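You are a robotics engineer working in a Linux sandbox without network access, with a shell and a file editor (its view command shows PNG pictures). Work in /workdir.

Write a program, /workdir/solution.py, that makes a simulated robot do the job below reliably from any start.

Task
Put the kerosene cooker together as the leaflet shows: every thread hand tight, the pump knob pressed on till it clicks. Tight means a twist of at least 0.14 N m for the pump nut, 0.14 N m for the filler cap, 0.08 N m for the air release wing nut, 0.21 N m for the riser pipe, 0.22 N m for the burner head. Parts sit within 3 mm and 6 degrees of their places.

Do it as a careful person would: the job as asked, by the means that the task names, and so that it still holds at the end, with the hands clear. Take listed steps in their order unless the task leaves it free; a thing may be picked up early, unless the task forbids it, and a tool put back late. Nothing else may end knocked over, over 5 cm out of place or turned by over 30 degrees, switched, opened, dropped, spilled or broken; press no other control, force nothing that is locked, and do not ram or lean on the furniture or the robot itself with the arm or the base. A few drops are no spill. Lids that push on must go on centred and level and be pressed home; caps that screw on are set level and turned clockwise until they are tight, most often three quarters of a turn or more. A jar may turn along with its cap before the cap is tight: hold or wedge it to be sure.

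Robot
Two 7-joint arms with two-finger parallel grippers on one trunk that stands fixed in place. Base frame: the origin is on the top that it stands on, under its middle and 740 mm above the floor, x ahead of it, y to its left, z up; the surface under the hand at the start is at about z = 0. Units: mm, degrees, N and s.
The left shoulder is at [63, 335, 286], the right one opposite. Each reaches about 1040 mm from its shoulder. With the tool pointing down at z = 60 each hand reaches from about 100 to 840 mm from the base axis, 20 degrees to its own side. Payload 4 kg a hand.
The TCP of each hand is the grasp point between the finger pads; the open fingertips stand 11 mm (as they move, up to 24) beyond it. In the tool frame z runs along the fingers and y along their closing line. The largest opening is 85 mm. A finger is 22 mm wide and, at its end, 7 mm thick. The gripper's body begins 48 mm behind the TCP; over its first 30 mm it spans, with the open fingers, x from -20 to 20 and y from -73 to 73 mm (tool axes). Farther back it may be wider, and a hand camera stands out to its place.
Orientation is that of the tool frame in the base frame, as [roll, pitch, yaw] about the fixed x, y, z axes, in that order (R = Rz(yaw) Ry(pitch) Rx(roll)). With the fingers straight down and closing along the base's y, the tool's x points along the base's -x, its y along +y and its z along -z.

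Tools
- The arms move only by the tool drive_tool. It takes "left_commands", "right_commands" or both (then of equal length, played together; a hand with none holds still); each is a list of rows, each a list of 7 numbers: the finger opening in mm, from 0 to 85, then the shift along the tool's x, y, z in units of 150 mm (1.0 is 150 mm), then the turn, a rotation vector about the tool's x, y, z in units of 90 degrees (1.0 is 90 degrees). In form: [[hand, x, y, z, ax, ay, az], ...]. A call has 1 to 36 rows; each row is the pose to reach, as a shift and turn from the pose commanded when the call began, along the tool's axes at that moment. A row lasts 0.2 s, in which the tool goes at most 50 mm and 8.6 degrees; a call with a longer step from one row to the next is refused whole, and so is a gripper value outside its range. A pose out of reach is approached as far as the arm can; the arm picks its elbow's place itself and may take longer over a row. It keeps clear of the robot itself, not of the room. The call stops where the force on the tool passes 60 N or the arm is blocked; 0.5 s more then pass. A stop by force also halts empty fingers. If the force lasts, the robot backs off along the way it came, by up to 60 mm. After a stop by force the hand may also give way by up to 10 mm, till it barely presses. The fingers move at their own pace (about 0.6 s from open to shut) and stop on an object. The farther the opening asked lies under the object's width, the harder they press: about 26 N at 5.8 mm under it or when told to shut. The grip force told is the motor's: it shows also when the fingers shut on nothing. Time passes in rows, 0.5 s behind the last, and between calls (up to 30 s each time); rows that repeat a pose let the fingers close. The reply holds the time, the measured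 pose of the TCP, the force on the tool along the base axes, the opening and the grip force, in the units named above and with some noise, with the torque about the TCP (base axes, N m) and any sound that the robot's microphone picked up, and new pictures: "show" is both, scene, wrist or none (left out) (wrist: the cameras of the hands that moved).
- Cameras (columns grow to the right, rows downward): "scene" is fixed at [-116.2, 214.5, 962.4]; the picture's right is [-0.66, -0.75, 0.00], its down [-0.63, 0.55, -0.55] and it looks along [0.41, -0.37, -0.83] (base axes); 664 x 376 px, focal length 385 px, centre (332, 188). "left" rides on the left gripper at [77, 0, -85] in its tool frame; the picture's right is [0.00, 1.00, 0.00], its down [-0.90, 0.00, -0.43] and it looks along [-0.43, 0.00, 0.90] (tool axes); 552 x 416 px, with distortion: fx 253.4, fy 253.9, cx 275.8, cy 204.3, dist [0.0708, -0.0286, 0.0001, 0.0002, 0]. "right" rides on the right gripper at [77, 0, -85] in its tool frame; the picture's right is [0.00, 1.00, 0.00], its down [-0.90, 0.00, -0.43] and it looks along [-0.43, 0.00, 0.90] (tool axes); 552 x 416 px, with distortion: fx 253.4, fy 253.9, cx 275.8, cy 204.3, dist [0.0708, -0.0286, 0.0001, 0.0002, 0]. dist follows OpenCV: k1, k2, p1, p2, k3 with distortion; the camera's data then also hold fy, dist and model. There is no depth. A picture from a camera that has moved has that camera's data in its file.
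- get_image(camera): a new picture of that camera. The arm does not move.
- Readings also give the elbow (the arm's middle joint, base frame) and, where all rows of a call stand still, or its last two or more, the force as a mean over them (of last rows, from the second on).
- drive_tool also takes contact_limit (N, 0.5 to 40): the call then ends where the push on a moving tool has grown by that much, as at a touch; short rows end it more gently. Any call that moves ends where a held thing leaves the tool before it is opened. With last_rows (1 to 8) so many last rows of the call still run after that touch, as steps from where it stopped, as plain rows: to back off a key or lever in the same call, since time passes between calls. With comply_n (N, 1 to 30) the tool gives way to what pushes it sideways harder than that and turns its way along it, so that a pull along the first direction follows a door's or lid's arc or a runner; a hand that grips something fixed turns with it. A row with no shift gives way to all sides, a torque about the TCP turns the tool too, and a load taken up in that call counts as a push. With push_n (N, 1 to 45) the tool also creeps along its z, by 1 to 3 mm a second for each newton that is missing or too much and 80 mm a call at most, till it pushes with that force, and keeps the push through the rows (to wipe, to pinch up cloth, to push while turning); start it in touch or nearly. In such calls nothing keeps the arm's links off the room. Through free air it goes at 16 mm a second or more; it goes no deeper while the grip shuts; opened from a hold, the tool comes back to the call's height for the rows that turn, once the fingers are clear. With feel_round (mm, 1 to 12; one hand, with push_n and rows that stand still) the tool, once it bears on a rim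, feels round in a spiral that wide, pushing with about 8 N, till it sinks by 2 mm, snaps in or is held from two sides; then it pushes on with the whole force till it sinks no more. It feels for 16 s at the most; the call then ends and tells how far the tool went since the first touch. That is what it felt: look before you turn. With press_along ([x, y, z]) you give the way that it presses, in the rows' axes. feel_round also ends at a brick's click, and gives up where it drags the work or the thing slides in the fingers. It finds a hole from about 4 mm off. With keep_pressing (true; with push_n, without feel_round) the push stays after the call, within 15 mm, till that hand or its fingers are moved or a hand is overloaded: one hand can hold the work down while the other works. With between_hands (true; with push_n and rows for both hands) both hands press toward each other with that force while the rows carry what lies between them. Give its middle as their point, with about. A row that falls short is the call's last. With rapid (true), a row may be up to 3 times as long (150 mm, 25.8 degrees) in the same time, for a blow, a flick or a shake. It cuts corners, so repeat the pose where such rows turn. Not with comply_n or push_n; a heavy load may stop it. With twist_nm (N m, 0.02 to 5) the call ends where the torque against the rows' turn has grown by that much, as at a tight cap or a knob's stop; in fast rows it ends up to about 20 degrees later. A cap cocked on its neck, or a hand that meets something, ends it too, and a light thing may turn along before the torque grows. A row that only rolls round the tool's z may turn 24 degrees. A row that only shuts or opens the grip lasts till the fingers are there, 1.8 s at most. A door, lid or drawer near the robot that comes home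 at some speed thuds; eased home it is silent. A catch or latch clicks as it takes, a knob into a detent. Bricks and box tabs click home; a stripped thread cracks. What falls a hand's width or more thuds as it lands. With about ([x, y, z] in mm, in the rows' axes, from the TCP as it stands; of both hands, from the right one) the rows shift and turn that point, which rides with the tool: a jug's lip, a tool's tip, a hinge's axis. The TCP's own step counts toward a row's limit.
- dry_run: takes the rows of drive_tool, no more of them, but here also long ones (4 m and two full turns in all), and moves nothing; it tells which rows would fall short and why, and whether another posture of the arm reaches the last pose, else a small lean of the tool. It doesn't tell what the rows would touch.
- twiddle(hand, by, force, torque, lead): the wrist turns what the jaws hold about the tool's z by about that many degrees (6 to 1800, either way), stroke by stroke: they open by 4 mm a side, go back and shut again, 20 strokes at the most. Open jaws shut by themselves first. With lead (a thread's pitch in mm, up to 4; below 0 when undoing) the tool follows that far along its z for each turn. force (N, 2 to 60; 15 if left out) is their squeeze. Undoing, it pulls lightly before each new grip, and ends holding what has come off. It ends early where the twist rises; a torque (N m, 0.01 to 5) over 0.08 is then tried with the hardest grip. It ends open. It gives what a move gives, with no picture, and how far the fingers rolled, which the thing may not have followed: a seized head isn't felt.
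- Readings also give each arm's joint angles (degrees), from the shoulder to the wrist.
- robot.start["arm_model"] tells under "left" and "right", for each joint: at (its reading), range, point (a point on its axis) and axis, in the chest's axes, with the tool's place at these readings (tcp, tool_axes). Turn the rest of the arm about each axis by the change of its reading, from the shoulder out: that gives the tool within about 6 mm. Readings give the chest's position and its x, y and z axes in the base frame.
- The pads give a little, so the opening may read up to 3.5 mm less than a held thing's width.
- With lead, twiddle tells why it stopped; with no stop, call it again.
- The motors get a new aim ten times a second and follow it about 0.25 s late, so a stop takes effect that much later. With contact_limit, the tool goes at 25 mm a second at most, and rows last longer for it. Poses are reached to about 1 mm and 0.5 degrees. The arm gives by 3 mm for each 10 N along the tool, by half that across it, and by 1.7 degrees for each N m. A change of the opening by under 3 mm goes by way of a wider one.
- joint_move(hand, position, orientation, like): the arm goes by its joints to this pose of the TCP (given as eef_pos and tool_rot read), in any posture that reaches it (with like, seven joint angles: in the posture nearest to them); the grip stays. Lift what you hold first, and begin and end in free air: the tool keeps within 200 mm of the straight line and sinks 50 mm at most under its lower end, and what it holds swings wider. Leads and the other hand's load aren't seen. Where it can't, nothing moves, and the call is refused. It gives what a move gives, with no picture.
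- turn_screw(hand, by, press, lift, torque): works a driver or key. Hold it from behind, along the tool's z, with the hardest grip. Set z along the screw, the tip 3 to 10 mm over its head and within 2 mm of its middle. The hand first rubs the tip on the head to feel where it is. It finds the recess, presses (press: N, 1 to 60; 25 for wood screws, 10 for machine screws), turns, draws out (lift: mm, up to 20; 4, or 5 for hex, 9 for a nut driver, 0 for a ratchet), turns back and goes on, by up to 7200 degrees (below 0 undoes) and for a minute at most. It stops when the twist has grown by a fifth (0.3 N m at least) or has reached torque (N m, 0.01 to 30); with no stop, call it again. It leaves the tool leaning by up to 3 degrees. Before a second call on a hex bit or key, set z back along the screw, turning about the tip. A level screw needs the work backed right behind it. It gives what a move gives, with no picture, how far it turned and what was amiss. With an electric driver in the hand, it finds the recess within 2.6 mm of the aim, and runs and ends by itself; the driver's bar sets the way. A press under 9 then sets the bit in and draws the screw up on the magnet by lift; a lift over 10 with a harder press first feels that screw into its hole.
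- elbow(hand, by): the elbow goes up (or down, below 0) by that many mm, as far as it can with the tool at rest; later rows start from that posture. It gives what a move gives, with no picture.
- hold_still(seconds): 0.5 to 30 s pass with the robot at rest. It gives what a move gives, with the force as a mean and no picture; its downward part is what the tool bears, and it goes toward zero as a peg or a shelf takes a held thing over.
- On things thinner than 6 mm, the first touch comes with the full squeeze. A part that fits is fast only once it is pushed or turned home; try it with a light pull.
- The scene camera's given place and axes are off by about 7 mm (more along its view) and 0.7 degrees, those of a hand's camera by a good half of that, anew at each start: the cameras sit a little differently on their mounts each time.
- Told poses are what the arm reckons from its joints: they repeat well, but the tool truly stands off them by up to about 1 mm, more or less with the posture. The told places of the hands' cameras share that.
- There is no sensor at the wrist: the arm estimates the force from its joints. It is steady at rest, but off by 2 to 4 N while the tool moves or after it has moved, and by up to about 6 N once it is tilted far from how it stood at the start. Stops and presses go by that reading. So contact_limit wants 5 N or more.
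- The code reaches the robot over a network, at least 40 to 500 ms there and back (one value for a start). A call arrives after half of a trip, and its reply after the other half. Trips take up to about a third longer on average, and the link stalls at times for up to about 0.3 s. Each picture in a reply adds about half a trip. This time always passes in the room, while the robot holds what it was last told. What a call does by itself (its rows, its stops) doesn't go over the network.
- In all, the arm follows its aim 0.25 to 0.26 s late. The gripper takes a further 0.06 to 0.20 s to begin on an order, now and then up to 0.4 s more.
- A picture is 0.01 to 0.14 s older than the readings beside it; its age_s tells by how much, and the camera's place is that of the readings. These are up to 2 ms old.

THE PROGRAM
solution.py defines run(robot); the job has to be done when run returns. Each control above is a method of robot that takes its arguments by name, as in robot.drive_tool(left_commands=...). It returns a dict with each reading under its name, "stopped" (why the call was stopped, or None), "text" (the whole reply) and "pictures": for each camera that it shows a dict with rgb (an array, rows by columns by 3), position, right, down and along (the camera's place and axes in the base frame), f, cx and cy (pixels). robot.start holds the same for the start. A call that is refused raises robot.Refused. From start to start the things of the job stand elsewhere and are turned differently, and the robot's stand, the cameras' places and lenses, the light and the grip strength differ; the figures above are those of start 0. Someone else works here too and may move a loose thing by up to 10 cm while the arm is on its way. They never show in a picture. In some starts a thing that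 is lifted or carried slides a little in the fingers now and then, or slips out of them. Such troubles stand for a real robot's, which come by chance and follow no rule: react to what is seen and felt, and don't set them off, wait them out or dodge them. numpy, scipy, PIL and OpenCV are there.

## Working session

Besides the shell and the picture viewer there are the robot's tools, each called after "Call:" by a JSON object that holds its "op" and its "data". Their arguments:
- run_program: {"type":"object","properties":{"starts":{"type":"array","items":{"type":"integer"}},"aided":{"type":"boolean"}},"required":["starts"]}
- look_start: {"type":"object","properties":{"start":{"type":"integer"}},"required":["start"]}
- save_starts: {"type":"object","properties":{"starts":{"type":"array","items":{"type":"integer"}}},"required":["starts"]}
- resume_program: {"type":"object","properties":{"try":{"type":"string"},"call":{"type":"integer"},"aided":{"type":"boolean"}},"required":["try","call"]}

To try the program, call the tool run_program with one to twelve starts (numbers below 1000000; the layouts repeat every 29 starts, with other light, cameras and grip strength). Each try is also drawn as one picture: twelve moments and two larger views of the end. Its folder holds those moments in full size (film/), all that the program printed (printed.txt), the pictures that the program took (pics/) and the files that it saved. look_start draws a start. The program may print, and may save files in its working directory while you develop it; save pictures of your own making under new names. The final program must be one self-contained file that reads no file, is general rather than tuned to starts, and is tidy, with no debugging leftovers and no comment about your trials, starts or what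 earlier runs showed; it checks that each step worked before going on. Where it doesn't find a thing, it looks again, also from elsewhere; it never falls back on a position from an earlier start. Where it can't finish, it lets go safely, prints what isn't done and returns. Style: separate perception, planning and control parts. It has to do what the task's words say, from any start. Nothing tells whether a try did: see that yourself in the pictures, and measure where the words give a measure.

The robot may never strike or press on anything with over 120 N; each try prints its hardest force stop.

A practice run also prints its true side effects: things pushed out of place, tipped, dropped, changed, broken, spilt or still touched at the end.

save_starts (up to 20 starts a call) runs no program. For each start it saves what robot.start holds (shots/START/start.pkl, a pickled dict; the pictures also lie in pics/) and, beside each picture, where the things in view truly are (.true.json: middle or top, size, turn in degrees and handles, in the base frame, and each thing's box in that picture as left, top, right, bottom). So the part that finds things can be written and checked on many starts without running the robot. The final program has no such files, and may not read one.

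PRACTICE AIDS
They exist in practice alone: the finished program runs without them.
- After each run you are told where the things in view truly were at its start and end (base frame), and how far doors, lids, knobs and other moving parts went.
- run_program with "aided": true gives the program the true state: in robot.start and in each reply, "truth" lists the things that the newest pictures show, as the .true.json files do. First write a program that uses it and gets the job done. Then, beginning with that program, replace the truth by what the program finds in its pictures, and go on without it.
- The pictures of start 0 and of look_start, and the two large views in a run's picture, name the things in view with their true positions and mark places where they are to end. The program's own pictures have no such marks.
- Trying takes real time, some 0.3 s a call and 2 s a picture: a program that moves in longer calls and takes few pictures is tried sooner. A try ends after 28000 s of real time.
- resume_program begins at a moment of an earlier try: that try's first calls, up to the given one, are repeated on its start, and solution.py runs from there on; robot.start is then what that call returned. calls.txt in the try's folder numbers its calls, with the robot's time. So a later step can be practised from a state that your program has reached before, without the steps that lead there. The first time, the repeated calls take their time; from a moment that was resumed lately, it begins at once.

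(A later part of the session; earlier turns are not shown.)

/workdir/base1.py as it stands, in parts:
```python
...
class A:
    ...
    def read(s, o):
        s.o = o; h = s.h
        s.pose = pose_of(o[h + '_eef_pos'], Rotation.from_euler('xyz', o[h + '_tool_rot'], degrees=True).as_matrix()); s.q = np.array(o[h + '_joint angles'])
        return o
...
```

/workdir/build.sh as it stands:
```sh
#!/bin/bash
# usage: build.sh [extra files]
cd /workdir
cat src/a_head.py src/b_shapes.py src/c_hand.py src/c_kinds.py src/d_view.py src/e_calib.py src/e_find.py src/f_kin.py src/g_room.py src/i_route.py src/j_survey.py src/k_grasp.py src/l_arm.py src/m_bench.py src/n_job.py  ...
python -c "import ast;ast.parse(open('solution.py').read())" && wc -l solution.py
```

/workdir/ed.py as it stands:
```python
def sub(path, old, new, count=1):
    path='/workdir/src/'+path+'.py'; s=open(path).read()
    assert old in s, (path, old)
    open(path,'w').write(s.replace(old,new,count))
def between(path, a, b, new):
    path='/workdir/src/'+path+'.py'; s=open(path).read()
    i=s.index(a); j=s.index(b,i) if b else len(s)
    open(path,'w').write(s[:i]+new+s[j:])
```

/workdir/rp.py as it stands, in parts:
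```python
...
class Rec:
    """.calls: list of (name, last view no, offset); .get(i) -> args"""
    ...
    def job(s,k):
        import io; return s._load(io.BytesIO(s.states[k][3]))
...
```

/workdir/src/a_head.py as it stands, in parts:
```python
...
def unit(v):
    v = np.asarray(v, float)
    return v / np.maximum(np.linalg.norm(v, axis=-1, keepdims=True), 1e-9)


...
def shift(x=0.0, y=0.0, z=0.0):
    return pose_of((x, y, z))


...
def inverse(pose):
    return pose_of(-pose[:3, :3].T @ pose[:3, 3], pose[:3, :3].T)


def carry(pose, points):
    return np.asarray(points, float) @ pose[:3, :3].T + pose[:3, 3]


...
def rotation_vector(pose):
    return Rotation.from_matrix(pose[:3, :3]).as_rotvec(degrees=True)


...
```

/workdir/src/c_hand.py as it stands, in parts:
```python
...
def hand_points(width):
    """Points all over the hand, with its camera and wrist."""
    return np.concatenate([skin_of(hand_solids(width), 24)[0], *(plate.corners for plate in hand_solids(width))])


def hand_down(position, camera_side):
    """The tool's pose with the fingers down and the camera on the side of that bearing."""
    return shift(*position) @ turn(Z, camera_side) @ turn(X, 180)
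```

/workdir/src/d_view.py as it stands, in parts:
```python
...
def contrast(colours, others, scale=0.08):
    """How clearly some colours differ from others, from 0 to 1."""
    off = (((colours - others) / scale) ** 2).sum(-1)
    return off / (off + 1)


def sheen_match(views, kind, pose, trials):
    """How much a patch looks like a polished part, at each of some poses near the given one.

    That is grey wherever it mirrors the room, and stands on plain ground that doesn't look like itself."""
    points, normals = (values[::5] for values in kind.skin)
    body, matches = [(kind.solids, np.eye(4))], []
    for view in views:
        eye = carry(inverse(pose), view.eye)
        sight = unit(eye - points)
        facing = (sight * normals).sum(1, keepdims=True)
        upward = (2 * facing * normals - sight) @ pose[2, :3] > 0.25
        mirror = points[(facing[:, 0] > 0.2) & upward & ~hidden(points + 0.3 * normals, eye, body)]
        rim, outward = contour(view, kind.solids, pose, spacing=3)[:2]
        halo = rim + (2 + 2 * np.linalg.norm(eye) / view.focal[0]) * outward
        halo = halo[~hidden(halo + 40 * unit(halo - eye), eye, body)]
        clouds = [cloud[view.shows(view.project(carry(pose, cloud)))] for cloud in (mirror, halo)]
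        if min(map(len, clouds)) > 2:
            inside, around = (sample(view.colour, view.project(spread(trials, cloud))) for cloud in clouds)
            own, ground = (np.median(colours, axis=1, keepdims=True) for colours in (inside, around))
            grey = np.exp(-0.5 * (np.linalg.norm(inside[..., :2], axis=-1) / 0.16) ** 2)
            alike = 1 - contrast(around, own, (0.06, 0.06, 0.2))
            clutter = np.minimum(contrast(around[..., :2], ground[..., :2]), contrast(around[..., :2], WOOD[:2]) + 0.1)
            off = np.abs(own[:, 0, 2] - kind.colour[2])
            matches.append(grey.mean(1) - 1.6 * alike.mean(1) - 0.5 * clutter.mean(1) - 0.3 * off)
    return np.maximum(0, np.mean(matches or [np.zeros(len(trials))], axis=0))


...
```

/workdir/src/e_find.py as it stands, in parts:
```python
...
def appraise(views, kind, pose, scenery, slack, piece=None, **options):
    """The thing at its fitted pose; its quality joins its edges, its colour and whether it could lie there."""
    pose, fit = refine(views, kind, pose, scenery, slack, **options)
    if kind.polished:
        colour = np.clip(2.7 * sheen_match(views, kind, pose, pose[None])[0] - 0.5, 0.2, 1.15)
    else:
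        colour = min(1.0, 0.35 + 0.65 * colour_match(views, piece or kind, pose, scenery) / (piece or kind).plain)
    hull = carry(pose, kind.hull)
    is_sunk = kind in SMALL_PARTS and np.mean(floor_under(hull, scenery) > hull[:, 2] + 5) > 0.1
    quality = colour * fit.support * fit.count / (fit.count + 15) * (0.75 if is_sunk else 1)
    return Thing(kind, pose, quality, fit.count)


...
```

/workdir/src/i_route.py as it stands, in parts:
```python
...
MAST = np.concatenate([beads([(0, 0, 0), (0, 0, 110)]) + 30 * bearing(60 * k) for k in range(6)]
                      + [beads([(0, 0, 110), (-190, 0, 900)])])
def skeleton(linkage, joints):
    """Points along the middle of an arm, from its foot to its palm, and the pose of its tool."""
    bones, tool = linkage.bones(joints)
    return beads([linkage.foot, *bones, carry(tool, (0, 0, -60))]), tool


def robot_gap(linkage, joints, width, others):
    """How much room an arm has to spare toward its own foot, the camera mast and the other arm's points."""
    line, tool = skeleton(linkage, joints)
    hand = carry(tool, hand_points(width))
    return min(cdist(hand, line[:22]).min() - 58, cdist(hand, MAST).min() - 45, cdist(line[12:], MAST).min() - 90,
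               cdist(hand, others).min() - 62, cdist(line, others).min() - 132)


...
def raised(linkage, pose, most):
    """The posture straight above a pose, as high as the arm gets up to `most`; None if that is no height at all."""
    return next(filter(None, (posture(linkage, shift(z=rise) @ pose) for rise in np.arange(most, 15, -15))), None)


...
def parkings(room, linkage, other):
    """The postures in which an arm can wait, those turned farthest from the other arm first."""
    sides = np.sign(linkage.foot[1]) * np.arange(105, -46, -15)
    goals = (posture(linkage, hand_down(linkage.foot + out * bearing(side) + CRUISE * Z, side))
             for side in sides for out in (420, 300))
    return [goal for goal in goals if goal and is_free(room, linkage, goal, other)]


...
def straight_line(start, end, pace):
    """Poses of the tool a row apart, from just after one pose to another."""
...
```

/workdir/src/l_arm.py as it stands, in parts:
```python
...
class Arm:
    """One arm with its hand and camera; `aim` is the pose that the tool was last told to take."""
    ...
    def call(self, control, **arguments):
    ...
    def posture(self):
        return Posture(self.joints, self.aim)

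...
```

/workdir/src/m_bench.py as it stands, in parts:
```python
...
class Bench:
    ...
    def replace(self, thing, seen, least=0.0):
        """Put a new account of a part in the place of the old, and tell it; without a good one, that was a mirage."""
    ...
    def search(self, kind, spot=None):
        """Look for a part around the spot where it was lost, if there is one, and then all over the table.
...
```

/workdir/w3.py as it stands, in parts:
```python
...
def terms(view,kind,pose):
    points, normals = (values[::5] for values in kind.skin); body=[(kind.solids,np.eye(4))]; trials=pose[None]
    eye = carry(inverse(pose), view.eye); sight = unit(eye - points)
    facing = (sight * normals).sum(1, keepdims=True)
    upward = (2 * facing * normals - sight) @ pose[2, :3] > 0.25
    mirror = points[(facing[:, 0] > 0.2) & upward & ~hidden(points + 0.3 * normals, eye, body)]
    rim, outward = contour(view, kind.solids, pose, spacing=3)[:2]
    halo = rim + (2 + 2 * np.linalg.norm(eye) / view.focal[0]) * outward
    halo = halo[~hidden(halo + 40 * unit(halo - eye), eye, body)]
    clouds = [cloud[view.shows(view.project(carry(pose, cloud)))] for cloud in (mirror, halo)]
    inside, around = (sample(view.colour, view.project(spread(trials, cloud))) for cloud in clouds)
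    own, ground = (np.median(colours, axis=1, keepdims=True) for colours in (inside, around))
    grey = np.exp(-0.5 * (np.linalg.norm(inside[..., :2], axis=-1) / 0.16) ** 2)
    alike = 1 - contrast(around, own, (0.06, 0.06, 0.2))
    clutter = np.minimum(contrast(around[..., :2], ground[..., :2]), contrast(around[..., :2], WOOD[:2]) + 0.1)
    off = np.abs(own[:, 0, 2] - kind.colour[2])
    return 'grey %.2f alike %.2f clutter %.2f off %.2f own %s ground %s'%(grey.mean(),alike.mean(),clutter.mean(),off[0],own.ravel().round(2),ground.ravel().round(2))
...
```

```bash
cd /workdir; cat > e.py <<'E'
from ed import *
sub('d_view','''    That is grey wherever it mirrors the room, and stands on plain ground that doesn't look like itself."""''',
'''    That is grey wherever it mirrors the room, and stands on plain ground that it differs from or outshines."""''')
sub('d_view','''            alike = 1 - contrast(around, own, (0.06, 0.06, 0.2))
''','''            glint = np.clip(np.percentile(inside[..., 2], 95, axis=1) - around[..., 2].max(1), 0, 0.6)
            alike = (1 - contrast(around, own, (0.06, 0.06, 0.2))).mean(1) * (1 - glint)
''')
sub('d_view','1.6 * alike.mean(1)','2 * alike')
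sub('e_find','np.clip(2.7 * sheen_match','np.clip(2.5 * sheen_match')
E
python e.py; sed -n '/== air/,/== filler/p' runs/028_start125/log.txt | grep -v stroke | cut -c1-200; grep -h "refused" runs/02*/log.txt | cut -c1-200 | sort | uniq -c | sort -rn | head; grep -c SHORT runs/02[2-8]*/log.txt | grep -v ':0'; cat > w4.py <<'E'
exec(open('rp.py').read())
R=Rec('028_start125'); J=R.job(3); b=J.bench; L,Rr=b.arms
print(L.joints,Rr.joints)
goal=posture(L.linkage,hand_down(np.array([170.5,-272.6,146.8]),0)); print(goal.joints)
for z in (146,100,30):
  for s in range(0,360,45):
    g=posture(L.linkage,hand_down(np.array([170.5,-272.6,z]),s))
    if g:
      line,tool=skeleton(L.linkage,g.joints); hand=carry(tool,hand_points(50))
      print(z,s,g.joints.round(),'hand-other %.0f line-other %.0f hand-mast %.0f line-mast %.0f'%(cdist(hand,Rr.outline).min()-62,cdist(line,Rr.outline).min()-132,cdist(hand,MAST).min()-45,cdist(line[12:],MAST).min()-90), 'parked',[round(robot_gap(L.linkage,g.joints,50,skeleton(Rr.linkage,p.joints)[0])) for p in parkings(b.room,Rr.linkage,L.linkage)[::3]])
print([p.joints.round()[[0,1,3]] for p in parkings(b.room,Rr.linkage,L.linkage)[::3]])
E
python w4.py
```

```text
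 317.7 #100 == air release wing nut cpu 66 mem 322 04:11:33
 317.7 #100   plan ('L', np.float64(1.8), 'lean 0', None) 0.5s
 322.2 #102   went left [ 226.4 -190.4  158.2] 2 tres 0.0 [71. 40. -3. 78.  2. 63. 18.]
 324.0 #104   find_again v36  wing nut q0.68 n72 [ 225.7 -190.7   14. ] t0.0 moved [-0.7 -0.3 -0. ]  0.2s
 324.0 #104   followed  wing nut q0.68 n72 [ 225.7 -190.7   14. ] t0.0 1
 326.3 #106   find_again v37  wing nut q0.73 n156 [ 226.  -190.8   14. ] t0.0 moved [ 0.3 -0.1 -0. ]  0.3s
 326.3 #106   followed  wing nut q0.73 n156 [ 226.  -190.8   14. ] t0.0 2
 329.3 #107   probe 10 False left 0.7 part  [-0.4, -0.4, 0.8]
 331.9 #109   lifted 4.0 18.5 [-0.4 -0.  38.2]
 340.5 #111   went left [ 358.2 -120.9  156.1] 2 tres 0.0 [ 57.  39.   1.  80.  -1.  62. -89.]
 341.3 #112   find_in_hand v38 q0.86 n6 d[-0.  0. -0.] r[-0. -0. -0.] at [ 357.7 -120.7  131.8]  0.1s
 341.3 #112   find_cooker v38 q0.61 n685 d[ 0.3 -0.1 -0. ] at [ 414.  -118.3   -0. ] -86.9  0.2s
 343.6 #114   find_in_hand v39 q0.52 n6 d[-0. -0. -0.] r[0. 0. 0.] at [ 358.6 -121.6  114.1]  0.0s
 343.6 #114   find_cooker v39 q0.58 n686 d[-0.1 -0.1 -0.1] at [ 414.  -118.4   -0.1] -86.9  0.1s
 346.4 #116   probe 6 True left 7.2 part [ 358.1 -121.4   92.2] [-1.3, -0.1, 1.2]
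 450.2 #153   find_cooker v40 q0.64 n515 d[-0.2  0.3  0.1] at [ 413.8 -118.1   -0. ] -87.3  0.1s
 450.2 #153   find_on_cooker v40  wing nut q0.58 n95 [ 357.6 -120.9   99.9] t0.1 d[-0.2 -0.1 -0.1]  0.2s
 450.2 #153 == filler cap cpu 69 mem 322 04:14:43
      1 2297.9 #587 SETBACK the right arm refused a move (it found no way there; nothing moved) None call<swing<follow<travel<approach<set_down
      1 2252.6 #571 SETBACK the left arm refused a move (it found no way there; nothing moved) None call<swing<follow<travel<approach<set_down
      1 1988.3 #792 SETBACK the left arm refused a move (it found no way there; nothing moved) None call<swing<follow<travel<approach<set_down
      1 1733.3 #699 SETBACK the left arm refused a move (it found no way there; nothing moved) None call<swing<follow<travel<approach<set_down
      1 1592.6 #598 SETBACK the right arm refused a move (it found no way there; nothing moved) None call<swing<follow<travel<approach<align<insert<mou
      1 1263.0 #466 SETBACK the right arm refused a move (it found no way there; nothing moved) None call<swing<follow<travel<approach<set_down
      1 1219.6 #468 SETBACK the right arm refused a move (it found no way there; nothing moved) None call<swing<follow<travel<approach<take
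      1 1188.1 #435 SETBACK the right arm refused a move (it found no way there; nothing moved) None call<swing<follow<travel<approach<set_down
      1 1145.6 #467 SETBACK the left arm refused a move (it found no way there; nothing moved) None call<swing<follow<travel<approach<take
      1 1103.9 #383 SETBACK the left arm refused a move (it found no way there; nothing moved) None call<swing<follow<travel<approach<set_down
runs/028_start103/log.txt:1
runs/028_start125/log.txt:20
[ 65.3  38.1  15.2  79.  -10.1  64.2  98.1] [-65.6  -1.5   9.6 102.8   0.2  78.6   0.1]
[ 79.61  48.82   0.    60.95  -0.01  70.23 -79.61]
146 0 [ 80.  49.   0.  61.  -0.  70. -80.] hand-other 7 line-other -8 hand-mast 197 line-mast 122 parked [-8, -7, -36, -7, -56, -7]
146 45 [  80.   49.    0.   61.    0.   70. -125.] hand-other 6 line-other -8 hand-mast 196 line-mast 122 parked [-8, -7, -36, -7, -56, -7]
146 135 [ 80.  49.   0.  61.   0.  70. 145.] hand-other -8 line-other -8 hand-mast 175 line-mast 122 parked [-8, -8, -36, -8, -56, -8]
146 180 [ 80.  49.   0.  61.   0.  70. 100.] hand-other -25 line-other -8 hand-mast 197 line-mast 122 parked [-25, -25, -36, -25, -56, -25]
146 225 [80. 49.  0. 61. -0. 70. 55.] hand-other -35 line-other -8 hand-mast 196 line-mast 122 parked [-35, -35, -36, -35, -56, -35]
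146 270 [80. 49.  0. 61. -0. 70. 10.] hand-other -5 line-other -8 hand-mast 210 line-mast 122 parked [-8, -7, -36, -7, -56, -7]
146 315 [ 80.  49.   0.  61.  -0.  70. -35.] hand-other -8 line-other -8 hand-mast 215 line-mast 122 parked [-8, -8, -36, -8, -56, -8]
100 0 [ 80.  52.   0.  64.  -0.  64. -80.] hand-other 7 line-other -8 hand-mast 185 line-mast 117 parked [-8, -7, -31, -7, -44, -7]
100 45 [  80.   52.    0.   64.    0.   64. -125.] hand-other 6 line-other -8 hand-mast 182 line-mast 117 parked [-8, -7, -31, -7, -44, -7]
100 135 [ 80.  52.   0.  64.   0.  64. 145.] hand-other -8 line-other -8 hand-mast 156 line-mast 117 parked [-8, -8, -31, -8, -44, -8]
100 180 [ 80.  52.   0.  64.   0.  64. 100.] hand-other -25 line-other -8 hand-mast 185 line-mast 117 parked [-25, -25, -31, -25, -44, -25]
100 225 [80. 52.  0. 64. -0. 64. 55.] hand-other -34 line-other -8 hand-mast 182 line-mast 117 parked [-34, -34, -34, -34, -44, -34]
100 270 [80. 52.  0. 64. -0. 64. 10.] hand-other -5 line-other -8 hand-mast 200 line-mast 117 parked [-8, -7, -31, -7, -44, -7]
100 315 [ 80.  52.   0.  64.  -0.  64. -35.] hand-other -8 line-other -8 hand-mast 199 line-mast 117 parked [-8, -8, -31, -8, -44, -8]
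30 0 [ 80.  57.   0.  67.  -0.  56. -80.] hand-other 7 line-other -7 hand-mast 179 line-mast 109 parked [-8, -7, -20, -7, -25, -7]
30 45 [  80.   57.    0.   67.    0.   56. -125.] hand-other 6 line-other -7 hand-mast 176 line-mast 109 parked [-8, -7, -20, -7, -25, -7]
30 135 [ 80.  57.   0.  67.   0.  56. 145.] hand-other -8 line-other -7 hand-mast 145 line-mast 109 parked [-8, -8, -20, -8, -25, -8]
30 180 [ 80.  57.   0.  67.   0.  56. 100.] hand-other -25 line-other -7 hand-mast 174 line-mast 109 parked [-25, -25, -25, -25, -25, -25]
30 225 [80. 57.  0. 67. -0. 56. 55.] hand-other -35 line-other -7 hand-mast 176 line-mast 109 parked [-35, -35, -35, -35, -35, -35]
30 270 [80. 57.  0. 67. -0. 56. 10.] hand-other -5 line-other -7 hand-mast 191 line-mast 109 parked [-8, -7, -20, -7, -25, -7]
30 315 [ 80.  57.   0.  67.  -0.  56. -35.] hand-other -9 line-other -8 hand-mast 190 line-mast 109 parked [-9, -9, -20, -9, -25, -9]
[array([-75.,  -1., 102.]), array([-45.,  -1., 102.]), array([-15.,  15.,  84.]), array([  0.,  -1., 102.]), array([30., 15., 84.]), array([ 45.,  -1., 102.])]
```

View /workdir/runs/028_start125/film.png

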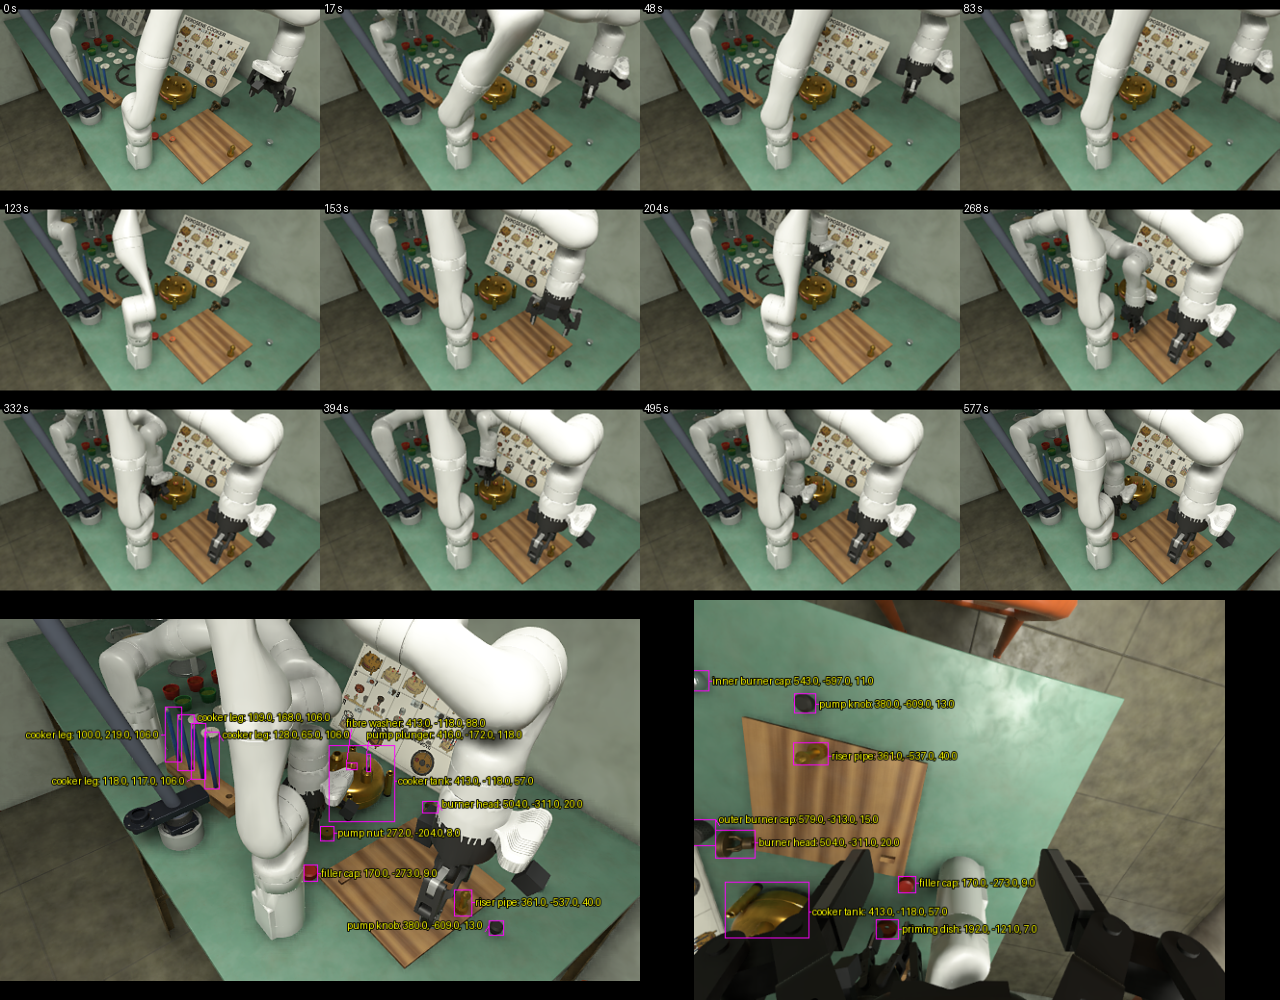

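```bash
cd /workdir; ls -d runs/*_start9 runs/*_start38 runs/*_start67 runs/*_start96 runs/*_start13 runs/*_start42 runs/*_start100 2>/dev/null; for r in runs/*_start9; do echo $r; sed -n '/== filler/,/lifted/p' $r/log.txt | cut -c1-200; done; cat > w5.py <<'E'
exec(open('pre.py').read())
import glob,re
# every reached posture near the other arm's column
out=[]
for f in sorted(glob.glob('runs/0[12]*/log.txt')):
    last={}
    for l in open(f):
        m=re.search(r'went (left|right) \[([^\]]*)\] \d+ tres \S+ \[([^\]]*)\]',l)
        if m:
            s=m[1]; p=np.array(m[2].split(),float); j=np.array(m[3].split(),float); last[s]=j
            foot=np.array([60,-330 if s=='left' else 330]); d=np.linalg.norm(p[:2]-foot)
            if d<175: out.append((d,f[5:-8],s,p,j,last.get('right' if s=='left' else 'left',[np.nan])[0]))
for o in sorted(out,key=lambda o:o[0])[:40]: print('%.0f'%o[0],*o[1:])
E
python w5.py; grep -h "refused" runs/02[4-8]*/log.txt -B1 | cut -c1-170 | head -40
```

```text
runs/007_start9
runs/014_start9
runs/015_start9
runs/016_start9
runs/017_start9
runs/018_start9
runs/019_start9
runs/022_start42
runs/023_start42
runs/024_start42
runs/025_start100
runs/007_start9
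runs/014_start9
runs/015_start9
runs/016_start9
runs/017_start9
 772.5 #243 == filler cap cpu 75 mem 331 16:44:20
 772.5 #243   plan ('L', np.float64(8.6), 'lean 16', (array([460.,  70.,   0.]), 0)) 2.6s
 782.5 #246   went left [ 198.5 -291.5  144.4] 2 tres 0.0 [ 72.  66.  -0.  27. -11.  99. -43.]
 783.8 #247   find_again v44 iller cap q0.59 n112 [ 169.2 -273.2    8.5] t0.0 moved [-0.5  1.6 -0. ] [([170.0, -273.0, 9.0], 0)] 0.3s
 787.0 #249   find_again v45 iller cap q0.58 n268 [ 169.2 -273.2    8.5] t0.0 moved [ 0.1 -0.  -0. ] [([170.0, -273.0, 9.0], 0)] 0.7s
 791.0 #250   probe 10 False left 1.3 part  [0.3, 1.7, -0.2]
 794.6 #252   lifted 34.8 23.6 [ 8.1 -0.  28.4]
runs/018_start9
runs/019_start9
 610.5 #208 == filler cap cpu 86 mem 309 19:33:16
 610.5 #208   plan ('L', np.float64(8.6), 'lean 16', (array([460.,  70.,   0.]), 0)) 4.0s
 620.7 #210   went left [ 199.2 -290.3  144.4] 1 tres 0.0 [ 72.  65.  -0.  28. -10.  98. -43.]
 621.9 #211   find_again v45 iller cap q0.56 n112 [ 168.7 -273.4    8.6] t0.0 moved [-1.6  0.2  0. ] [([170.0, -273.0, 9.0], 0)] 0.5s
 625.5 #213   find_again v46 iller cap q0.57 n271 [ 169.3 -273.5    8.5] t0.0 moved [ 0.6 -0.1 -0. ] [([170.0, -273.0, 9.0], 0)] 0.8s
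 629.7 #214   probe 10 False left 0.6 part  [-0.8, 0.0, -1.4]
 633.6 #216   lifted 34.8 23.2 [ 7.5 -0.  27.7]
124 022_start32 left [  65.9 -206.2  158.1] [  89.   38.    0.   80.    0.   61. -145.] -43.0
125 028_start125 left [ 170.5 -272.6  146.8] [ 94.  52.  35.  61. -28.  75.  -3.] -66.0
125 025_start110 left [ 182.3 -303.   166.1] [  79.   53.    1.   48.   -1.   79. -124.] -19.0
126 024_start81 left [ 182.7 -301.6  166.1] [  79.   53.    1.   49.   -1.   78. -132.] -38.0
128 024_start86 left [ 187.9 -339.9  142.1] [ 76.  70.  -1.  16.  -5.  99. -47.] -93.0
128 025_start106 left [ 139.3 -229.1  152.8] [  77.   40.   -1.   77.   -8.   60. -104.] -24.0
129 022_start48 left [ 140.  -228.8  152.8] [  78.   40.   -0.   78.   -9.   60. -103.] -37.0
130 025_start102 left [ 186.5 -360.   157.9] [ 76.  66.   1.  22.  -9.  91. -91.] -61.0
130 022_start44 left [ 186.5 -360.4  157.8] [ 77.  66.   3.  22. -11.  92. -91.] -57.0
131 025_start110 left [ 187.6 -298.6  166.1] [  79.   53.    3.   49.   -2.   78. -131.] -19.0
133 024_start72 right [177.2 266.5 305.5] [77. 37. -2. 54. -0. 81. 12.] -23.0
134 019_start0 right [163.5 245.  305.2] [79. 40. -2. 48.  2. 92. -6.] -29.0
134 022_start40 left [ 153.4 -233.4  147.9] [  80.   43.   -0.   72.    0.   64. -155.] -60.0
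134 024_start42 right [164.  244.9 305.2] [79. 40. -0. 49. -0. 92. -5.] -30.0
135 028_start116 right [164.4 244.8 305.2] [79. 40. -2. 48.  1. 92. -5.] -17.0
135 022_start42 right [164.7 245.1 305.2] [79. 40. -2. 48.  1. 92. -5.] -30.0
135 028_start104 left [ 188.6 -288.4  152.7] [ 74.  53.  -1.  51.  -7.  78. -73.] -11.0
135 025_start104 left [ 188.8 -288.2  152.7] [ 74.  53.  -0.  51.  -7.  78. -73.] -25.0
136 028_start103 left [ 190.2 -292.3  156.8] [ 70.  56.  -2.  46. -14.  83. -69.] -62.0
136 028_start128 left [  99.  -200.1  172.8] [  82.   34.    0.   86.   -8.   56. -122.] -29.0
136 022_start56 left [ 196.4 -327.   157.8] [ 78.  59.   1.  38.  -1.  83. -78.] -58.0
137 024_start56 left [ 196.5 -327.   157.8] [ 79.  58.   1.  38.  -1.  83. -78.] -59.0
138 020_start8 left [ 111.9 -202.2  146.7] [ 84.  39.   0.  81.  -0.  60. -39.] -29.0
138 019_start3 left [ 136.2 -214.9  158.2] [ 95.  36.   0.  91.  31.  50. -94.] -44.0
139 022_start32 left [ 139.2 -216.2  158.2] [ 88.  34.  -0.  91.  17.  45. -58.] -43.0
139 019_start3 right [119.5 204.5 305.2] [ 83.  32.  -1.  62.   0.  85. -38.] -30.0
139 028_start119 left [ 140.3 -216.6  158.5] [ 89.  35.  -0.  89.  18.  49. -69.] -44.0
139 028_start124 left [ 112.3 -201.2  146.9] [ 84.  38.  -0.  82.   0.  59. -39.] -29.0
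140 025_start103 left [ 186.  -268.9  155.5] [ 69.  45.  -2.  71. -18.  61. -75.] -53.0
140 024_start84 left [  92.4 -193.4  147.2] [ 86.  37.  -1.  84.   1.  58. -42.] -46.0
141 020_start16 right [166.3 237.2 305.2] [79. 38. -2. 52.  2. 89. -5.] -44.0
142 024_start84 right [175.3 247.7 305.1] [78. 41. -1. 47.  1. 92. -4.] -28.0
142 028_start103 right [167.3 236.3 305.1] [79. 38. -1. 52.  0. 90. -5.] -14.0
143 028_start103 right [166.8 235.5 230.4] [78. 40. -3. 62.  2. 78. -6.] -14.0
144 017_start9 left [ 198.5 -291.5  144.4] [ 72.  66.  -0.  27. -11.  99. -43.] -57.0
145 019_start9 left [ 199.2 -290.3  144.4] [ 72.  65.  -0.  28. -10.  98. -43.] -56.0
146 022_start51 left [ 205.6 -332.8  146.1] [77. 61. -2. 36.  1. 83. -3.] -76.0
146 025_start109 left [ 206.  -333.5  146.2] [77. 61. -2. 36.  1. 83. -3.] -85.0
147 022_start32 left [ 138.8 -205.7  184. ] [  83.   37.    2.   77.   -1.   66. -119.] -44.0
148 024_start63 left [ 206.9 -315.7  142.1] [ 77.  58.  -1.  44.   1.  79. -48.] -92.0
1145.6 #466   plan ('L', np.float64(7.1), 'lean 8', None) 1.5s
1145.6 #467 SETBACK the left arm refused a move (it found no way there; nothing moved) None call<swing<follow<travel<approach<take
--
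2244.8 #569   lifted 27.9 21.0 [-13.3  -0.   24.9]
2252.6 #571 SETBACK the left arm refused a move (it found no way there; nothing moved) None call<swing<follow<travel<approach<set_down
--
2297.9 #586   lifted 27.9 21.2 [-11.4  -0.   27.5]
2297.9 #587 SETBACK the right arm refused a move (it found no way there; nothing moved) None call<swing<follow<travel<approach<set_down
--
  68.7 #28 SETBACK the right arm has no free way None travel<view_from<explore<survey<run<run<<module><_
  68.7 #29 SETBACK the right arm refused a move (it found no way there; nothing moved) None call<swing<follow<travel<view_from<explore<survey<
--
1182.3 #433   lifted 49.6 20.1 [-35.1  -0.   41.3]
1188.1 #435 SETBACK the right arm refused a move (it found no way there; nothing moved) None call<swing<follow<travel<approach<set_down
--
1592.6 #597   lifted 11.5 33.8 [129.8  -0.  123.1]
1592.6 #598 SETBACK the right arm refused a move (it found no way there; nothing moved) None call<swing<follow<travel<approach<align<insert<mou
--
 534.5 #189   lifted 34.8 32.4 [ 8.9 -0.  28.7]
 534.5 #190 SETBACK the left arm refused a move (it found no way there; nothing moved) None call<swing<follow<travel<approach<set_down
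--
 786.2 #290   lifted 28.1 35.8 [10.1 -0.  28.6]
 786.2 #290 SETBACK the right arm refused a move (it found no way there; nothing moved) None call<swing<follow<travel<approach<set_down
--
1219.6 #468   plan ('R', np.float64(2.4), 'lean 0', None) 1.1s
1219.6 #468 SETBACK the right arm refused a move (it found no way there; nothing moved) None call<swing<follow<travel<approach<take
--
1733.3 #699   lifted 26.7 30.2 [ 4.5  0.  12. ]
1733.3 #699 SETBACK the left arm refused a move (it found no way there; nothing moved) None call<swing<follow<travel<approach<set_down
--
1988.3 #792   lifted 41.2 26.9 [17.3 -0.  32.1]
1988.3 #792 SETBACK the left arm refused a move (it found no way there; nothing moved) None call<swing<follow<travel<approach<set_down
--
 792.9 #280   lifted 26.0 37.3 [-18.5  -0.   28.3]
 792.9 #280 SETBACK the right arm refused a move (it found no way there; nothing moved) None call<swing<follow<travel<approach<set_down
 801.0 #281 SETBACK the right arm refused a move (it found no way there; nothing moved) None call<swing<follow<travel<approach<set_down
--
 871.5 #306   lifted 25.6 33.2 [-14.8  -0.   32.4]
 885.3 #308 SETBACK the left arm refused a move (it found no way there; nothing moved) None call<swing<follow<travel<approach<set_down
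--sed: can't read runs/007_start9/log.txt: No such file or directory
```

```bash
cd /workdir; cat trace.py | head -120; sed -n 150,160p runs/028_start125/calls.txt
```

```text
# ---- dev tracing (not part of the final program) ----
import pickle as _pk, time as _time, traceback as _tb, io as _io, os as _os, resource as _res
_G = globals(); _LOG = open('log.txt', 'w'); _S = dict(t=0.0, calls=0, truth=None, kind=None, views=0); _REC = open('rec.pkl', 'wb')
np.set_printoptions(precision=1, suppress=True, linewidth=220)
def _log(*a): print('%6.1f #%d' % (_S['t'], _S['calls']), *a, file=_LOG, flush=True)
class _P(_pk.Pickler):
    def persistent_id(s, o):
        if isinstance(o, Kind): return ('kind', o.name)
        if isinstance(o, type) and _G.get(o.__name__) is o and o.__module__ == __name__: return ('class', o.__name__)
        if isinstance(o, View) and hasattr(o, 'no'): return ('view', o.no, o.lens.mount.tolist(), None if o.lens.table is None else o.lens.table.tolist())
        if o is _S.get('robot'): return ('robot',)
def _rec(*o): _P(_REC).dump(o); _REC.flush()
def _th(t): return 'None' if t is None else f'{t.kind.name[-9:]} q{t.quality:.2f} n{t.edges} {t.middle} t{tilt_of(t.pose):.1f}'
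def _true(name=None):
    return [(t['centre'], t['tilt']) + ((t['yaw'],) if 'tank' in t['name'] else ()) for t in _S['truth'] or [] if t['name'] == (name or _S['kind'])] if _S['truth'] else ''
def _wrap(owner, name, after=None, before=None):
    f = owner[name] if isinstance(owner, dict) else getattr(owner, name)
    def g(*a, **k):
        if before: before(*a, **k)
        t0 = _time.process_time(); r = f(*a, **k); _S['cpu'] = _time.process_time() - t0
        if after: after(r, *a, **k)
        return r
    owner.__setitem__(name, g) if isinstance(owner, dict) else setattr(owner, name, g)
def _noted(r, arm, reply):
    _S['t'] = reply['time_s']
    if reply.get('truth'): _S['truth'] = reply['truth']
    if reply.get('heard'): _log('HEARD', reply['heard'])
    if reply.get('stopped') and 'as much as was asked' not in reply['stopped'] and 'torque grew' not in reply['stopped']: _log('STOPPED', arm.side, reply['stopped'][:140], arm.pose[:3, 3], reply[arm.side + '_ft_force'])
    if arm.fell_short and _S.get('control') != 'elbow': _log('SHORT', [v for k, v in reply.items() if 'out of reach' in k], arm.joints)
    arm.force = reply[arm.side + '_ft_force']; _S['tw'] = _S.get('tw', [0])[-3:] + [arm.twist]
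_wrap(Arm, 'note', _noted)
class _Abort(BaseException): pass
def _count(arm, control, **k):
    if _S['t'] > _CFG.get('time', 2200) or _os.path.exists('/workdir/STOP') or _S.get('setbacks', 0) > _CFG.get('setbacks', 12): raise _Abort()
    _S['calls'] += 1; _S['control'] = control
    if control == 'joint_move' and _CFG.get('refuse'): _S['setbacks'] = -9; raise Refusal('forced')
_wrap(Arm, 'call', before=_count)
def _looked(v, arm):
    v.no = _S['views']; _S['views'] += 1; p = arm.reply['pictures'][arm.side]
    _rec('view', v.no, arm.side, {**p, 'rgb': cv2.imencode('.png', np.asarray(p['rgb']))[1].tobytes()}, v.tool, v.width, arm.reply.get('truth'), _S['t'])
_wrap(Arm, 'look', _looked)
_init = Setback.__init__
def _sb(s, m, spot=None): _init(s, m, spot); _S['calls'] -= isinstance(s, Refusal); _S['setbacks'] = _S.get('setbacks', 0) + (not any(f.name == 'view_from' for f in _tb.extract_stack())); _log('SETBACK', m, spot, '<'.join(f.name for f in _tb.extract_stack()[-2::-1] if f.name != 'g').split('<carry_out')[0][:50])
Setback.__init__ = _sb
_wrap(Arm, 'follow', lambda r, arm, route: _log('  went', arm.side, arm.aim[:3, 3], len(route.postures), 'tres', route.trespass, arm.joints.round()))
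_wrap(Arm, 'probe', lambda r, arm, pose, force, **k: _log('  probe', force, r, 'left %.1f' % pose_gap(arm.pose, pose, 0), 'part', (arm.pose @ arm.load.held)[:3, 3] if arm.load else '', arm.force))
_wrap(Arm, 'feel_round', lambda r, arm: _log('  felt', arm.pose[:3, 3], arm.reply['text'][-200:].replace('\n', ' ') if 0 else {k: v for k, v in arm.reply.items() if not k.startswith(('left_', 'right_', 'chest', 'text', 'pictures', 'truth', 'time'))}))
def _recorded(name, show):
    def after(r, *a, **k): _log(' ', name, 'v%d' % (_S['views'] - 1), show(r, *a), '%.1fs' % _S['cpu'])
    _wrap(_G, name, after, lambda *a, **k: _rec('call', name, a, k))
_recorded('find_again', lambda r, views, thing, *a: f'{_th(r)} moved {r.middle - thing.middle if r else 0} {_true()}')
_recorded('find_in_hand', lambda r, view, kind, held, *a: f'q{r.quality:.2f} n{r.edges} d{(r.pose - held)[:3, 3]} r{rotation_vector(r.pose @ inverse(held))} at {carry(view.tool @ r.pose, kind.middle)} {_true()}')
_recorded('find_cooker', lambda r, view, tank, *a: f'q{r.quality:.2f} n{r.edges} d{(r.pose - tank)[:3, 3]} at {r.pose[:3, 3]} {heading(r.pose[:3, 0]):.1f} {_true("cooker tank")}')
_recorded('find_on_cooker', lambda r, view, kind, seat, *a: f'{_th(r)} d{(r.pose - seat)[:3, 3]} {_true()}')
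_wrap(_G, 'find_large', lambda r, *a: _log('  large', _th(r), '%.1fs' % _S['cpu']))
_wrap(_G, 'find_stray_rod', lambda r, *a: _log('  stray', _th(r), '%.1fs' % _S['cpu']))
_wrap(_G, 'find_rods', lambda r, *a: _log('  rods', [_th(t) for t in r]))
_wrap(_G, 'find_small', lambda r, *a: _log('  small %.1fs' % _S['cpu'], *('\n      ' + _th(t) for t in r)))
_wrap(Planner, 'choose', lambda p, pl, *a: _log('  plan', p and ('LR'[pl.linkages.index(p.linkage)], round(p.cost, 1), 'lean %.0f' % tilt_of(p.grip.pose @ turn(X, 180)), None if p.spot is None else (p.spot[:3, 3], round(tilt_of(p.spot)))), '%.1fs' % _S['cpu']))
_wrap(Job, 'lift', lambda r, job, arm, *a: _log('  lifted', arm.width, arm.squeeze, arm.load.held[:3, 3]))
_wrap(Screwing, 'stroke', lambda r, s, *a: _log('  stroke %.0f/%.0f' % (s.turned, s.needed), 'RESISTED' if r else '', 'twist %.2f' % (_S['tw'][-2] - _S['tw'][-1]), s.arm.pose[:3, 3], s.arm.joints[[2, 6]]))
_wrap(Bench, 'search', before=lambda b, kind, spot=None: _log('SEARCH', kind.name, spot))
_wrap(Bench, 'scrutinise', lambda r, b, t, *a: _log('  scrutiny', _th(t), '->', _th(r), r and len(r.views), _true(t.kind.name)))
_wrap(_G, 'follow_up', lambda r, view, t, *a: _log('  followed', _th(r), r and len(r.views)))
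def _drop(job, arm, step):
    k = str(STEPS.index(step)); how = _CFG.get('drop', {}).pop(k, None)
    if how is None: return
    tank = job.bench.tank.middle; p = arm.aim[:3, 3]; goal = p + (tank - p) * [1, 1, 0] * how[0]; goal[2] = how[1]
    job.bench.travel(arm, pose_of(goal, arm.aim[:3, :3]) @ turn(Y, (how + [0])[2])); w = arm.opening; load, arm.load = arm.load, None; _log('  FORCED DROP', arm.aim[:3, 3])
    arm.drive([arm.aim] * 2, load.grip.hold.width + 12); arm.load = load; arm.grip(w)
_wrap(Job, 'insert', before=_drop)
def _lose(r, s, *a):
    k = str(STEPS.index(s.step)); n = _CFG.get('lose', {}).get(k)
    if n is not None and s.turned > n:
        del _CFG['lose'][k]; _log('  FORCED LOSS'); s.arm.load = None; s.arm.grip(s.opening); raise Setback('forced loss', s.frame[:3, 3])
_wrap(Screwing, 'take_hold', _lose)
def _step(job, step):
    _S['kind'] = step.kind.name; _log('==', step.kind.name, 'cpu %.0f' % _time.process_time(), 'mem %d' % (_res.getrusage(_res.RUSAGE_SELF).ru_maxrss // 1024), _time.strftime('%H:%M:%S'))
    b = _io.BytesIO(); keep = [(a.reply, a.sounds) for a in job.bench.arms]
    for a in job.bench.arms: a.reply = None
    _P(b).dump(job); _rec('state', STEPS.index(step), _S['calls'], b.getvalue())
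    for a, (r, s) in zip(job.bench.arms, keep): a.reply = r
_wrap(Job, 'carry_out', before=_step)
import json as _js
_ALL = _js.load(open('/workdir/devcfg.json')); _CFG = {**_ALL.get('all', {}), **_ALL.get(_os.getcwd().split('start')[-1], {})}
ATTEMPTS = _CFG.get('attempts', ATTEMPTS)
def _yaw(arm):
    arm.drive([arm.aim], show='wrist'); return [(t['name'][-5:], t['yaw'], t['foot_top_z']) for t in _S['truth'] or [] if t['name'] in (_S['kind'], 'cooker tank', 'riser pipe')]
def _measure(r, s):
    if not _CFG.get('measure') or not s.hold.is_round or abs(s.grip[2, 2]) < 0.999: return
    arm = s.arm; s.take_hold(s.first); arm.load = None; arm.grip(s.hold.width + 7); _log('  MEASURE', _yaw(arm), heading(arm.pose[:3, 0]))
    for tq in (s.step.thread.tight, s.step.thread.tight + 0.1):
        rep = arm.call('twiddle', hand=arm.side, by=20, torque=tq, lead=1.5); arm.aim, arm.opening = arm.pose, arm.width
        _log('  MEASURE', tq, rep['stopped'], rep.get('fingers rolled'), rep.get('strokes'), 'hd %.0f' % heading(arm.pose[:3, 0]), arm.width, _yaw(arm))
_wrap(Screwing, 'tighten', _measure)
class _U(_pk.Unpickler):
    def persistent_load(s, p):
        return {'kind': lambda: next(k for k in _G.values() if isinstance(k, Kind) and k.name == p[1]), 'class': lambda: _G[p[1]], 'robot': lambda: _S['robot'], 'view': lambda: _view(*p[1:])}[p[0]]()
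    def find_class(s, m, n): return _G[n] if n in _G and isinstance(_G[n], type) and _G[n].__module__ == __name__ else super().find_class(m, n)
def _view(no, mount, table):
    _, _, side, p, tool, width, *_ = _S['old'][no]; lens = Lens(np.array(mount)); lens.table = None if table is None else np.float32(table)
    v = View({**p, 'rgb': cv2.imdecode(np.frombuffer(p['rgb'], np.uint8), 1)}, lens, tool, width).mask_fingers(); v.no = no; return v
def _resumed(robot, folder, index):
    f = open(f'/workdir/runs/{folder}/rec.pkl', 'rb'); _S['old'] = {}
    while True:
        r = _U(f).load()
        if r[0] == 'view': _S['old'][r[1]] = r; _rec(*r); _S['views'] = r[1] + 1
        if r[0] == 'state' and r[1] == index: break
    job = _U(_io.BytesIO(r[3])).load(); _S['calls'] = r[2]; del _S['old']
    for a in job.bench.arms: a.note(robot.start)
    return job
def _dev(robot):
    if 'resume' in _CFG: job = _resumed(robot, _CFG['resume'], _CFG['steps'][0])
    else: job = Job(robot); job.bench.survey()
    for k in _CFG['steps']:
        try: job.carry_out(STEPS[k]); _log('DONE', STEPS[k].kind.name)
        except Impasse as e: _log('IMPASSE', e)
    job.stand_clear()
150 447.0 s drive_tool
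151 448.2 s drive_tool
152 449.4 s drive_tool
153 450.2 s drive_tool
154 457.1 s drive_tool
155 458.1 s drive_tool
156 458.9 s drive_tool
157 463.8 s drive_tool
158 466.4 s drive_tool
159 470.5 s drive_tool
160 475.3 s drive_tool
```

```bash
cd /workdir; cat > x1.py <<'E'

def run(robot):
    arm = Arm(robot, "left"); arm.opening = 49.6
    print(arm.pose[:3,3], arm.joints)
    def dry(name, pose):
        steps=[inverse(arm.aim) @ g for g in straight_line(arm.aim,pose,20)]
        rows=np.c_[[arm.opening]*len(steps),[s[:3,3]/150 for s in steps],[rotation_vector(s)/90 for s in steps]].tolist()
        print(name, robot.dry_run(left_commands=rows)['text'][-400:].replace('\n',' | '))
    home = unit((arm.linkage.foot - arm.aim[:3,3])*[1,1,0])
    away = unit((arm.aim[:3,3]-np.array([60,-330,0]))*[1,1,0])
    dry('up', shift(z=200) @ arm.aim); dry('home', shift(*60*home) @ arm.aim); dry('away', shift(*60*away) @ arm.aim)
    dry('home up', shift(*60*home+60*Z) @ arm.aim); dry('away up', shift(*60*away+60*Z) @ arm.aim)
    r = arm.call('elbow', hand='left', by=300); print('elbow', arm.pose[:3,3], arm.joints, r['text'][-300:])
    dry('up', shift(z=200) @ arm.aim)
    g = raised(arm.linkage, arm.aim, 200)
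    for name,pose in (('up',g.pose),('home up',shift(*80*home)@g.pose)):
        g=posture(arm.linkage,pose)
        try:
            angles = Rotation.from_matrix(g.pose[:3, :3]).as_euler("xyz", degrees=True)
            r=arm.call("joint_move", hand='left', position=g.pose[:3, 3].tolist(), orientation=angles.tolist(), like=g.joints.tolist()); print(name,'moved',arm.pose[:3,3],arm.joints,r['stopped']); break
        except Setback as e: print(name, e)
E
./build.sh x1.py
```

```text
2728 solution.py
```

Call:
{"op": "resume_program", "data": {"try": "028_start125", "call": 157}}

```text
start 125: the program crashed; ended at 461 s after 0 calls; force stops 0; side effects: none; picture: runs/029_start125/film.png
truly, at the start (base frame, mm): cooker tank middle [414.0, -119.0, 57.0], turned -87.0 degrees; pump plunger middle [137.0, 14.0, 46.0], turned -80.0 degrees; fibre washer middle [219.0, -337.0, 18.0], turned -90.0 degrees; priming dish middle [192.0, -121.0, 7.0], turned -22.0 degrees; inner burner cap middle [543.0, -597.0, 11.0], turned 136.0 degrees; outer burner cap middle [579.0, -313.0, 15.0], turned 176.0 degrees; cooker leg middle [100.0, 219.0, 106.0], turned -80.0 degrees; cooker leg middle [109.0, 168.0, 106.0], turned -80.0 degrees; cooker leg middle [118.0, 117.0, 106.0], turned -80.0 degrees; cooker leg middle [128.0, 65.0, 106.0], turned -80.0 degrees; pan support middle [344.0, 164.0, 11.0], turned 98.0 degrees; pump nut middle [272.0, -204.0, 8.0], turned 141.0 degrees; pump knob middle [380.0, -609.0, 13.0], turned -164.0 degrees; filler cap middle [170.0, -273.0, 9.0], turned -178.0 degrees; air release wing nut middle [226.0, -191.0, 14.0], turned -92.0 degrees; riser pipe middle [361.0, -537.0, 40.0], turned 24.0 degrees
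truly, at the end (base frame, mm): cooker tank middle [413.0, -118.0, 57.0], turned -87.0 degrees; pump plunger middle [416.0, -172.0, 118.0], turned -107.0 degrees; fibre washer middle [413.0, -118.0, 88.0], turned -147.0 degrees; priming dish middle [192.0, -121.0, 7.0], turned -22.0 degrees; inner burner cap middle [543.0, -597.0, 11.0], turned 136.0 degrees; outer burner cap middle [579.0, -313.0, 15.0], turned 176.0 degrees; cooker leg middle [100.0, 219.0, 106.0], turned -80.0 degrees; cooker leg middle [109.0, 168.0, 106.0], turned -80.0 degrees; cooker leg middle [118.0, 117.0, 106.0], turned -80.0 degrees; cooker leg middle [128.0, 65.0, 106.0], turned -80.0 degrees; pan support middle [344.0, 164.0, 11.0], turned 98.0 degrees; pump nut middle [272.0, -204.0, 8.0], turned 141.0 degrees; pump knob middle [380.0, -609.0, 13.0], turned -164.0 degrees; filler cap middle [170.0, -273.0, 9.0], turned -178.0 degrees; air release wing nut middle [358.0, -121.0, 100.0], turned 33.0 degrees; riser pipe middle [361.0, -537.0, 40.0], turned 24.0 degrees
Traceback (most recent call last):
  File "solution.py", line 2710, in run
    arm = Arm(robot, "left"); arm.opening = 49.6
  File "solution.py", line 1941, in __init__
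    self.told_mount = inverse(self.pose) @ camera_pose(robot.start["pictures"][side])
                                                       ~~~~~~~~~~~~~~~~~~~~~~~^^^^^^
KeyError: 'left'
```

```bash
cd /workdir; sed -i 's|    arm = Arm(robot, "left"); arm.opening = 49.6|    robot.start["pictures"]=robot.get_image(camera="left")["pictures"]; arm = Arm(robot, "left"); arm.opening = 49.6|' x1.py; ./build.sh x1.py
```

```text
2728 solution.py
```

Call:
{"op": "resume_program", "data": {"try": "028_start125", "call": 157}}

```text
start 125: the program ran to its end; ended at 466 s after 9 calls; force stops 0; side effects: none; picture: runs/030_start125/film.png
truly, at the start (base frame, mm): cooker tank middle [414.0, -119.0, 57.0], turned -87.0 degrees; pump plunger middle [137.0, 14.0, 46.0], turned -80.0 degrees; fibre washer middle [219.0, -337.0, 18.0], turned -90.0 degrees; priming dish middle [192.0, -121.0, 7.0], turned -22.0 degrees; inner burner cap middle [543.0, -597.0, 11.0], turned 136.0 degrees; outer burner cap middle [579.0, -313.0, 15.0], turned 176.0 degrees; cooker leg middle [100.0, 219.0, 106.0], turned -80.0 degrees; cooker leg middle [109.0, 168.0, 106.0], turned -80.0 degrees; cooker leg middle [118.0, 117.0, 106.0], turned -80.0 degrees; cooker leg middle [128.0, 65.0, 106.0], turned -80.0 degrees; pan support middle [344.0, 164.0, 11.0], turned 98.0 degrees; pump nut middle [272.0, -204.0, 8.0], turned 141.0 degrees; pump knob middle [380.0, -609.0, 13.0], turned -164.0 degrees; filler cap middle [170.0, -273.0, 9.0], turned -178.0 degrees; air release wing nut middle [226.0, -191.0, 14.0], turned -92.0 degrees; riser pipe middle [361.0, -537.0, 40.0], turned 24.0 degrees
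truly, at the end (base frame, mm): cooker tank middle [413.0, -118.0, 57.0], turned -87.0 degrees; pump plunger middle [416.0, -172.0, 118.0], turned -107.0 degrees; fibre washer middle [413.0, -118.0, 88.0], turned -147.0 degrees; priming dish middle [192.0, -121.0, 7.0], turned -22.0 degrees; inner burner cap middle [543.0, -597.0, 11.0], turned 136.0 degrees; outer burner cap middle [579.0, -313.0, 15.0], turned 176.0 degrees; cooker leg middle [100.0, 219.0, 106.0], turned -80.0 degrees; cooker leg middle [109.0, 168.0, 106.0], turned -80.0 degrees; cooker leg middle [118.0, 117.0, 106.0], turned -80.0 degrees; cooker leg middle [128.0, 65.0, 106.0], turned -80.0 degrees; pan support middle [344.0, 164.0, 11.0], turned 98.0 degrees; pump nut middle [272.0, -204.0, 8.0], turned 141.0 degrees; pump knob middle [380.0, -609.0, 13.0], turned -164.0 degrees; filler cap middle [170.0, -273.0, 9.0], turned -178.0 degrees; air release wing nut middle [358.0, -121.0, 100.0], turned 33.0 degrees; riser pipe middle [361.0, -537.0, 40.0], turned 24.0 degrees
[ 170.7 -272.3  113.5] [ 56.4  64.7 -62.3  61.8  54.   80.3 -48.6]
up left hand would fall short: row 1, 2, 3, 4, 5, 6, 7, 8, 9, 10 (row 1: the arm would meet the robot's body; short by 20.0 mm and 0.0 degrees; another posture of the arm reaches the last pose)
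home every row is in reach
away every row is in reach
home up every row is in reach
away up every row is in reach
elbow [ 170.7 -272.4  114. ] [ 56.4  64.6 -62.3  61.9  54.   80.3 -48.5] : [-0.3, -0.1, -0.9]
right_wrist_torque: [-0.14, -0.25, 0.13]
right_width: 85.1
right_gripper_force: 0.1
right_joint angles: [-65.4, -1.4, 9.6, 102.8, 0.2, 78.6, 0.0]
right_elbow: [50.9, -323.9, 706.0]
chest position: [-0.0, 0.0, 285.6]
chest axes: [[1.0, 0.0, 0.0], [0.0, 1.0, 0.0], [0.0, 0.0, 1.0]]
up left hand would fall short: row 1, 2, 3, 4, 5, 6, 7, 8, 9, 10 (row 1: the arm would meet the robot's body; short by 20.0 mm and 0.0 degrees; another posture of the arm reaches the last pose)
up moved [ 170.6 -272.6  313.3] [ 79.3  46.   -0.3  35.7   0.1  98.5 -19.2] None
```

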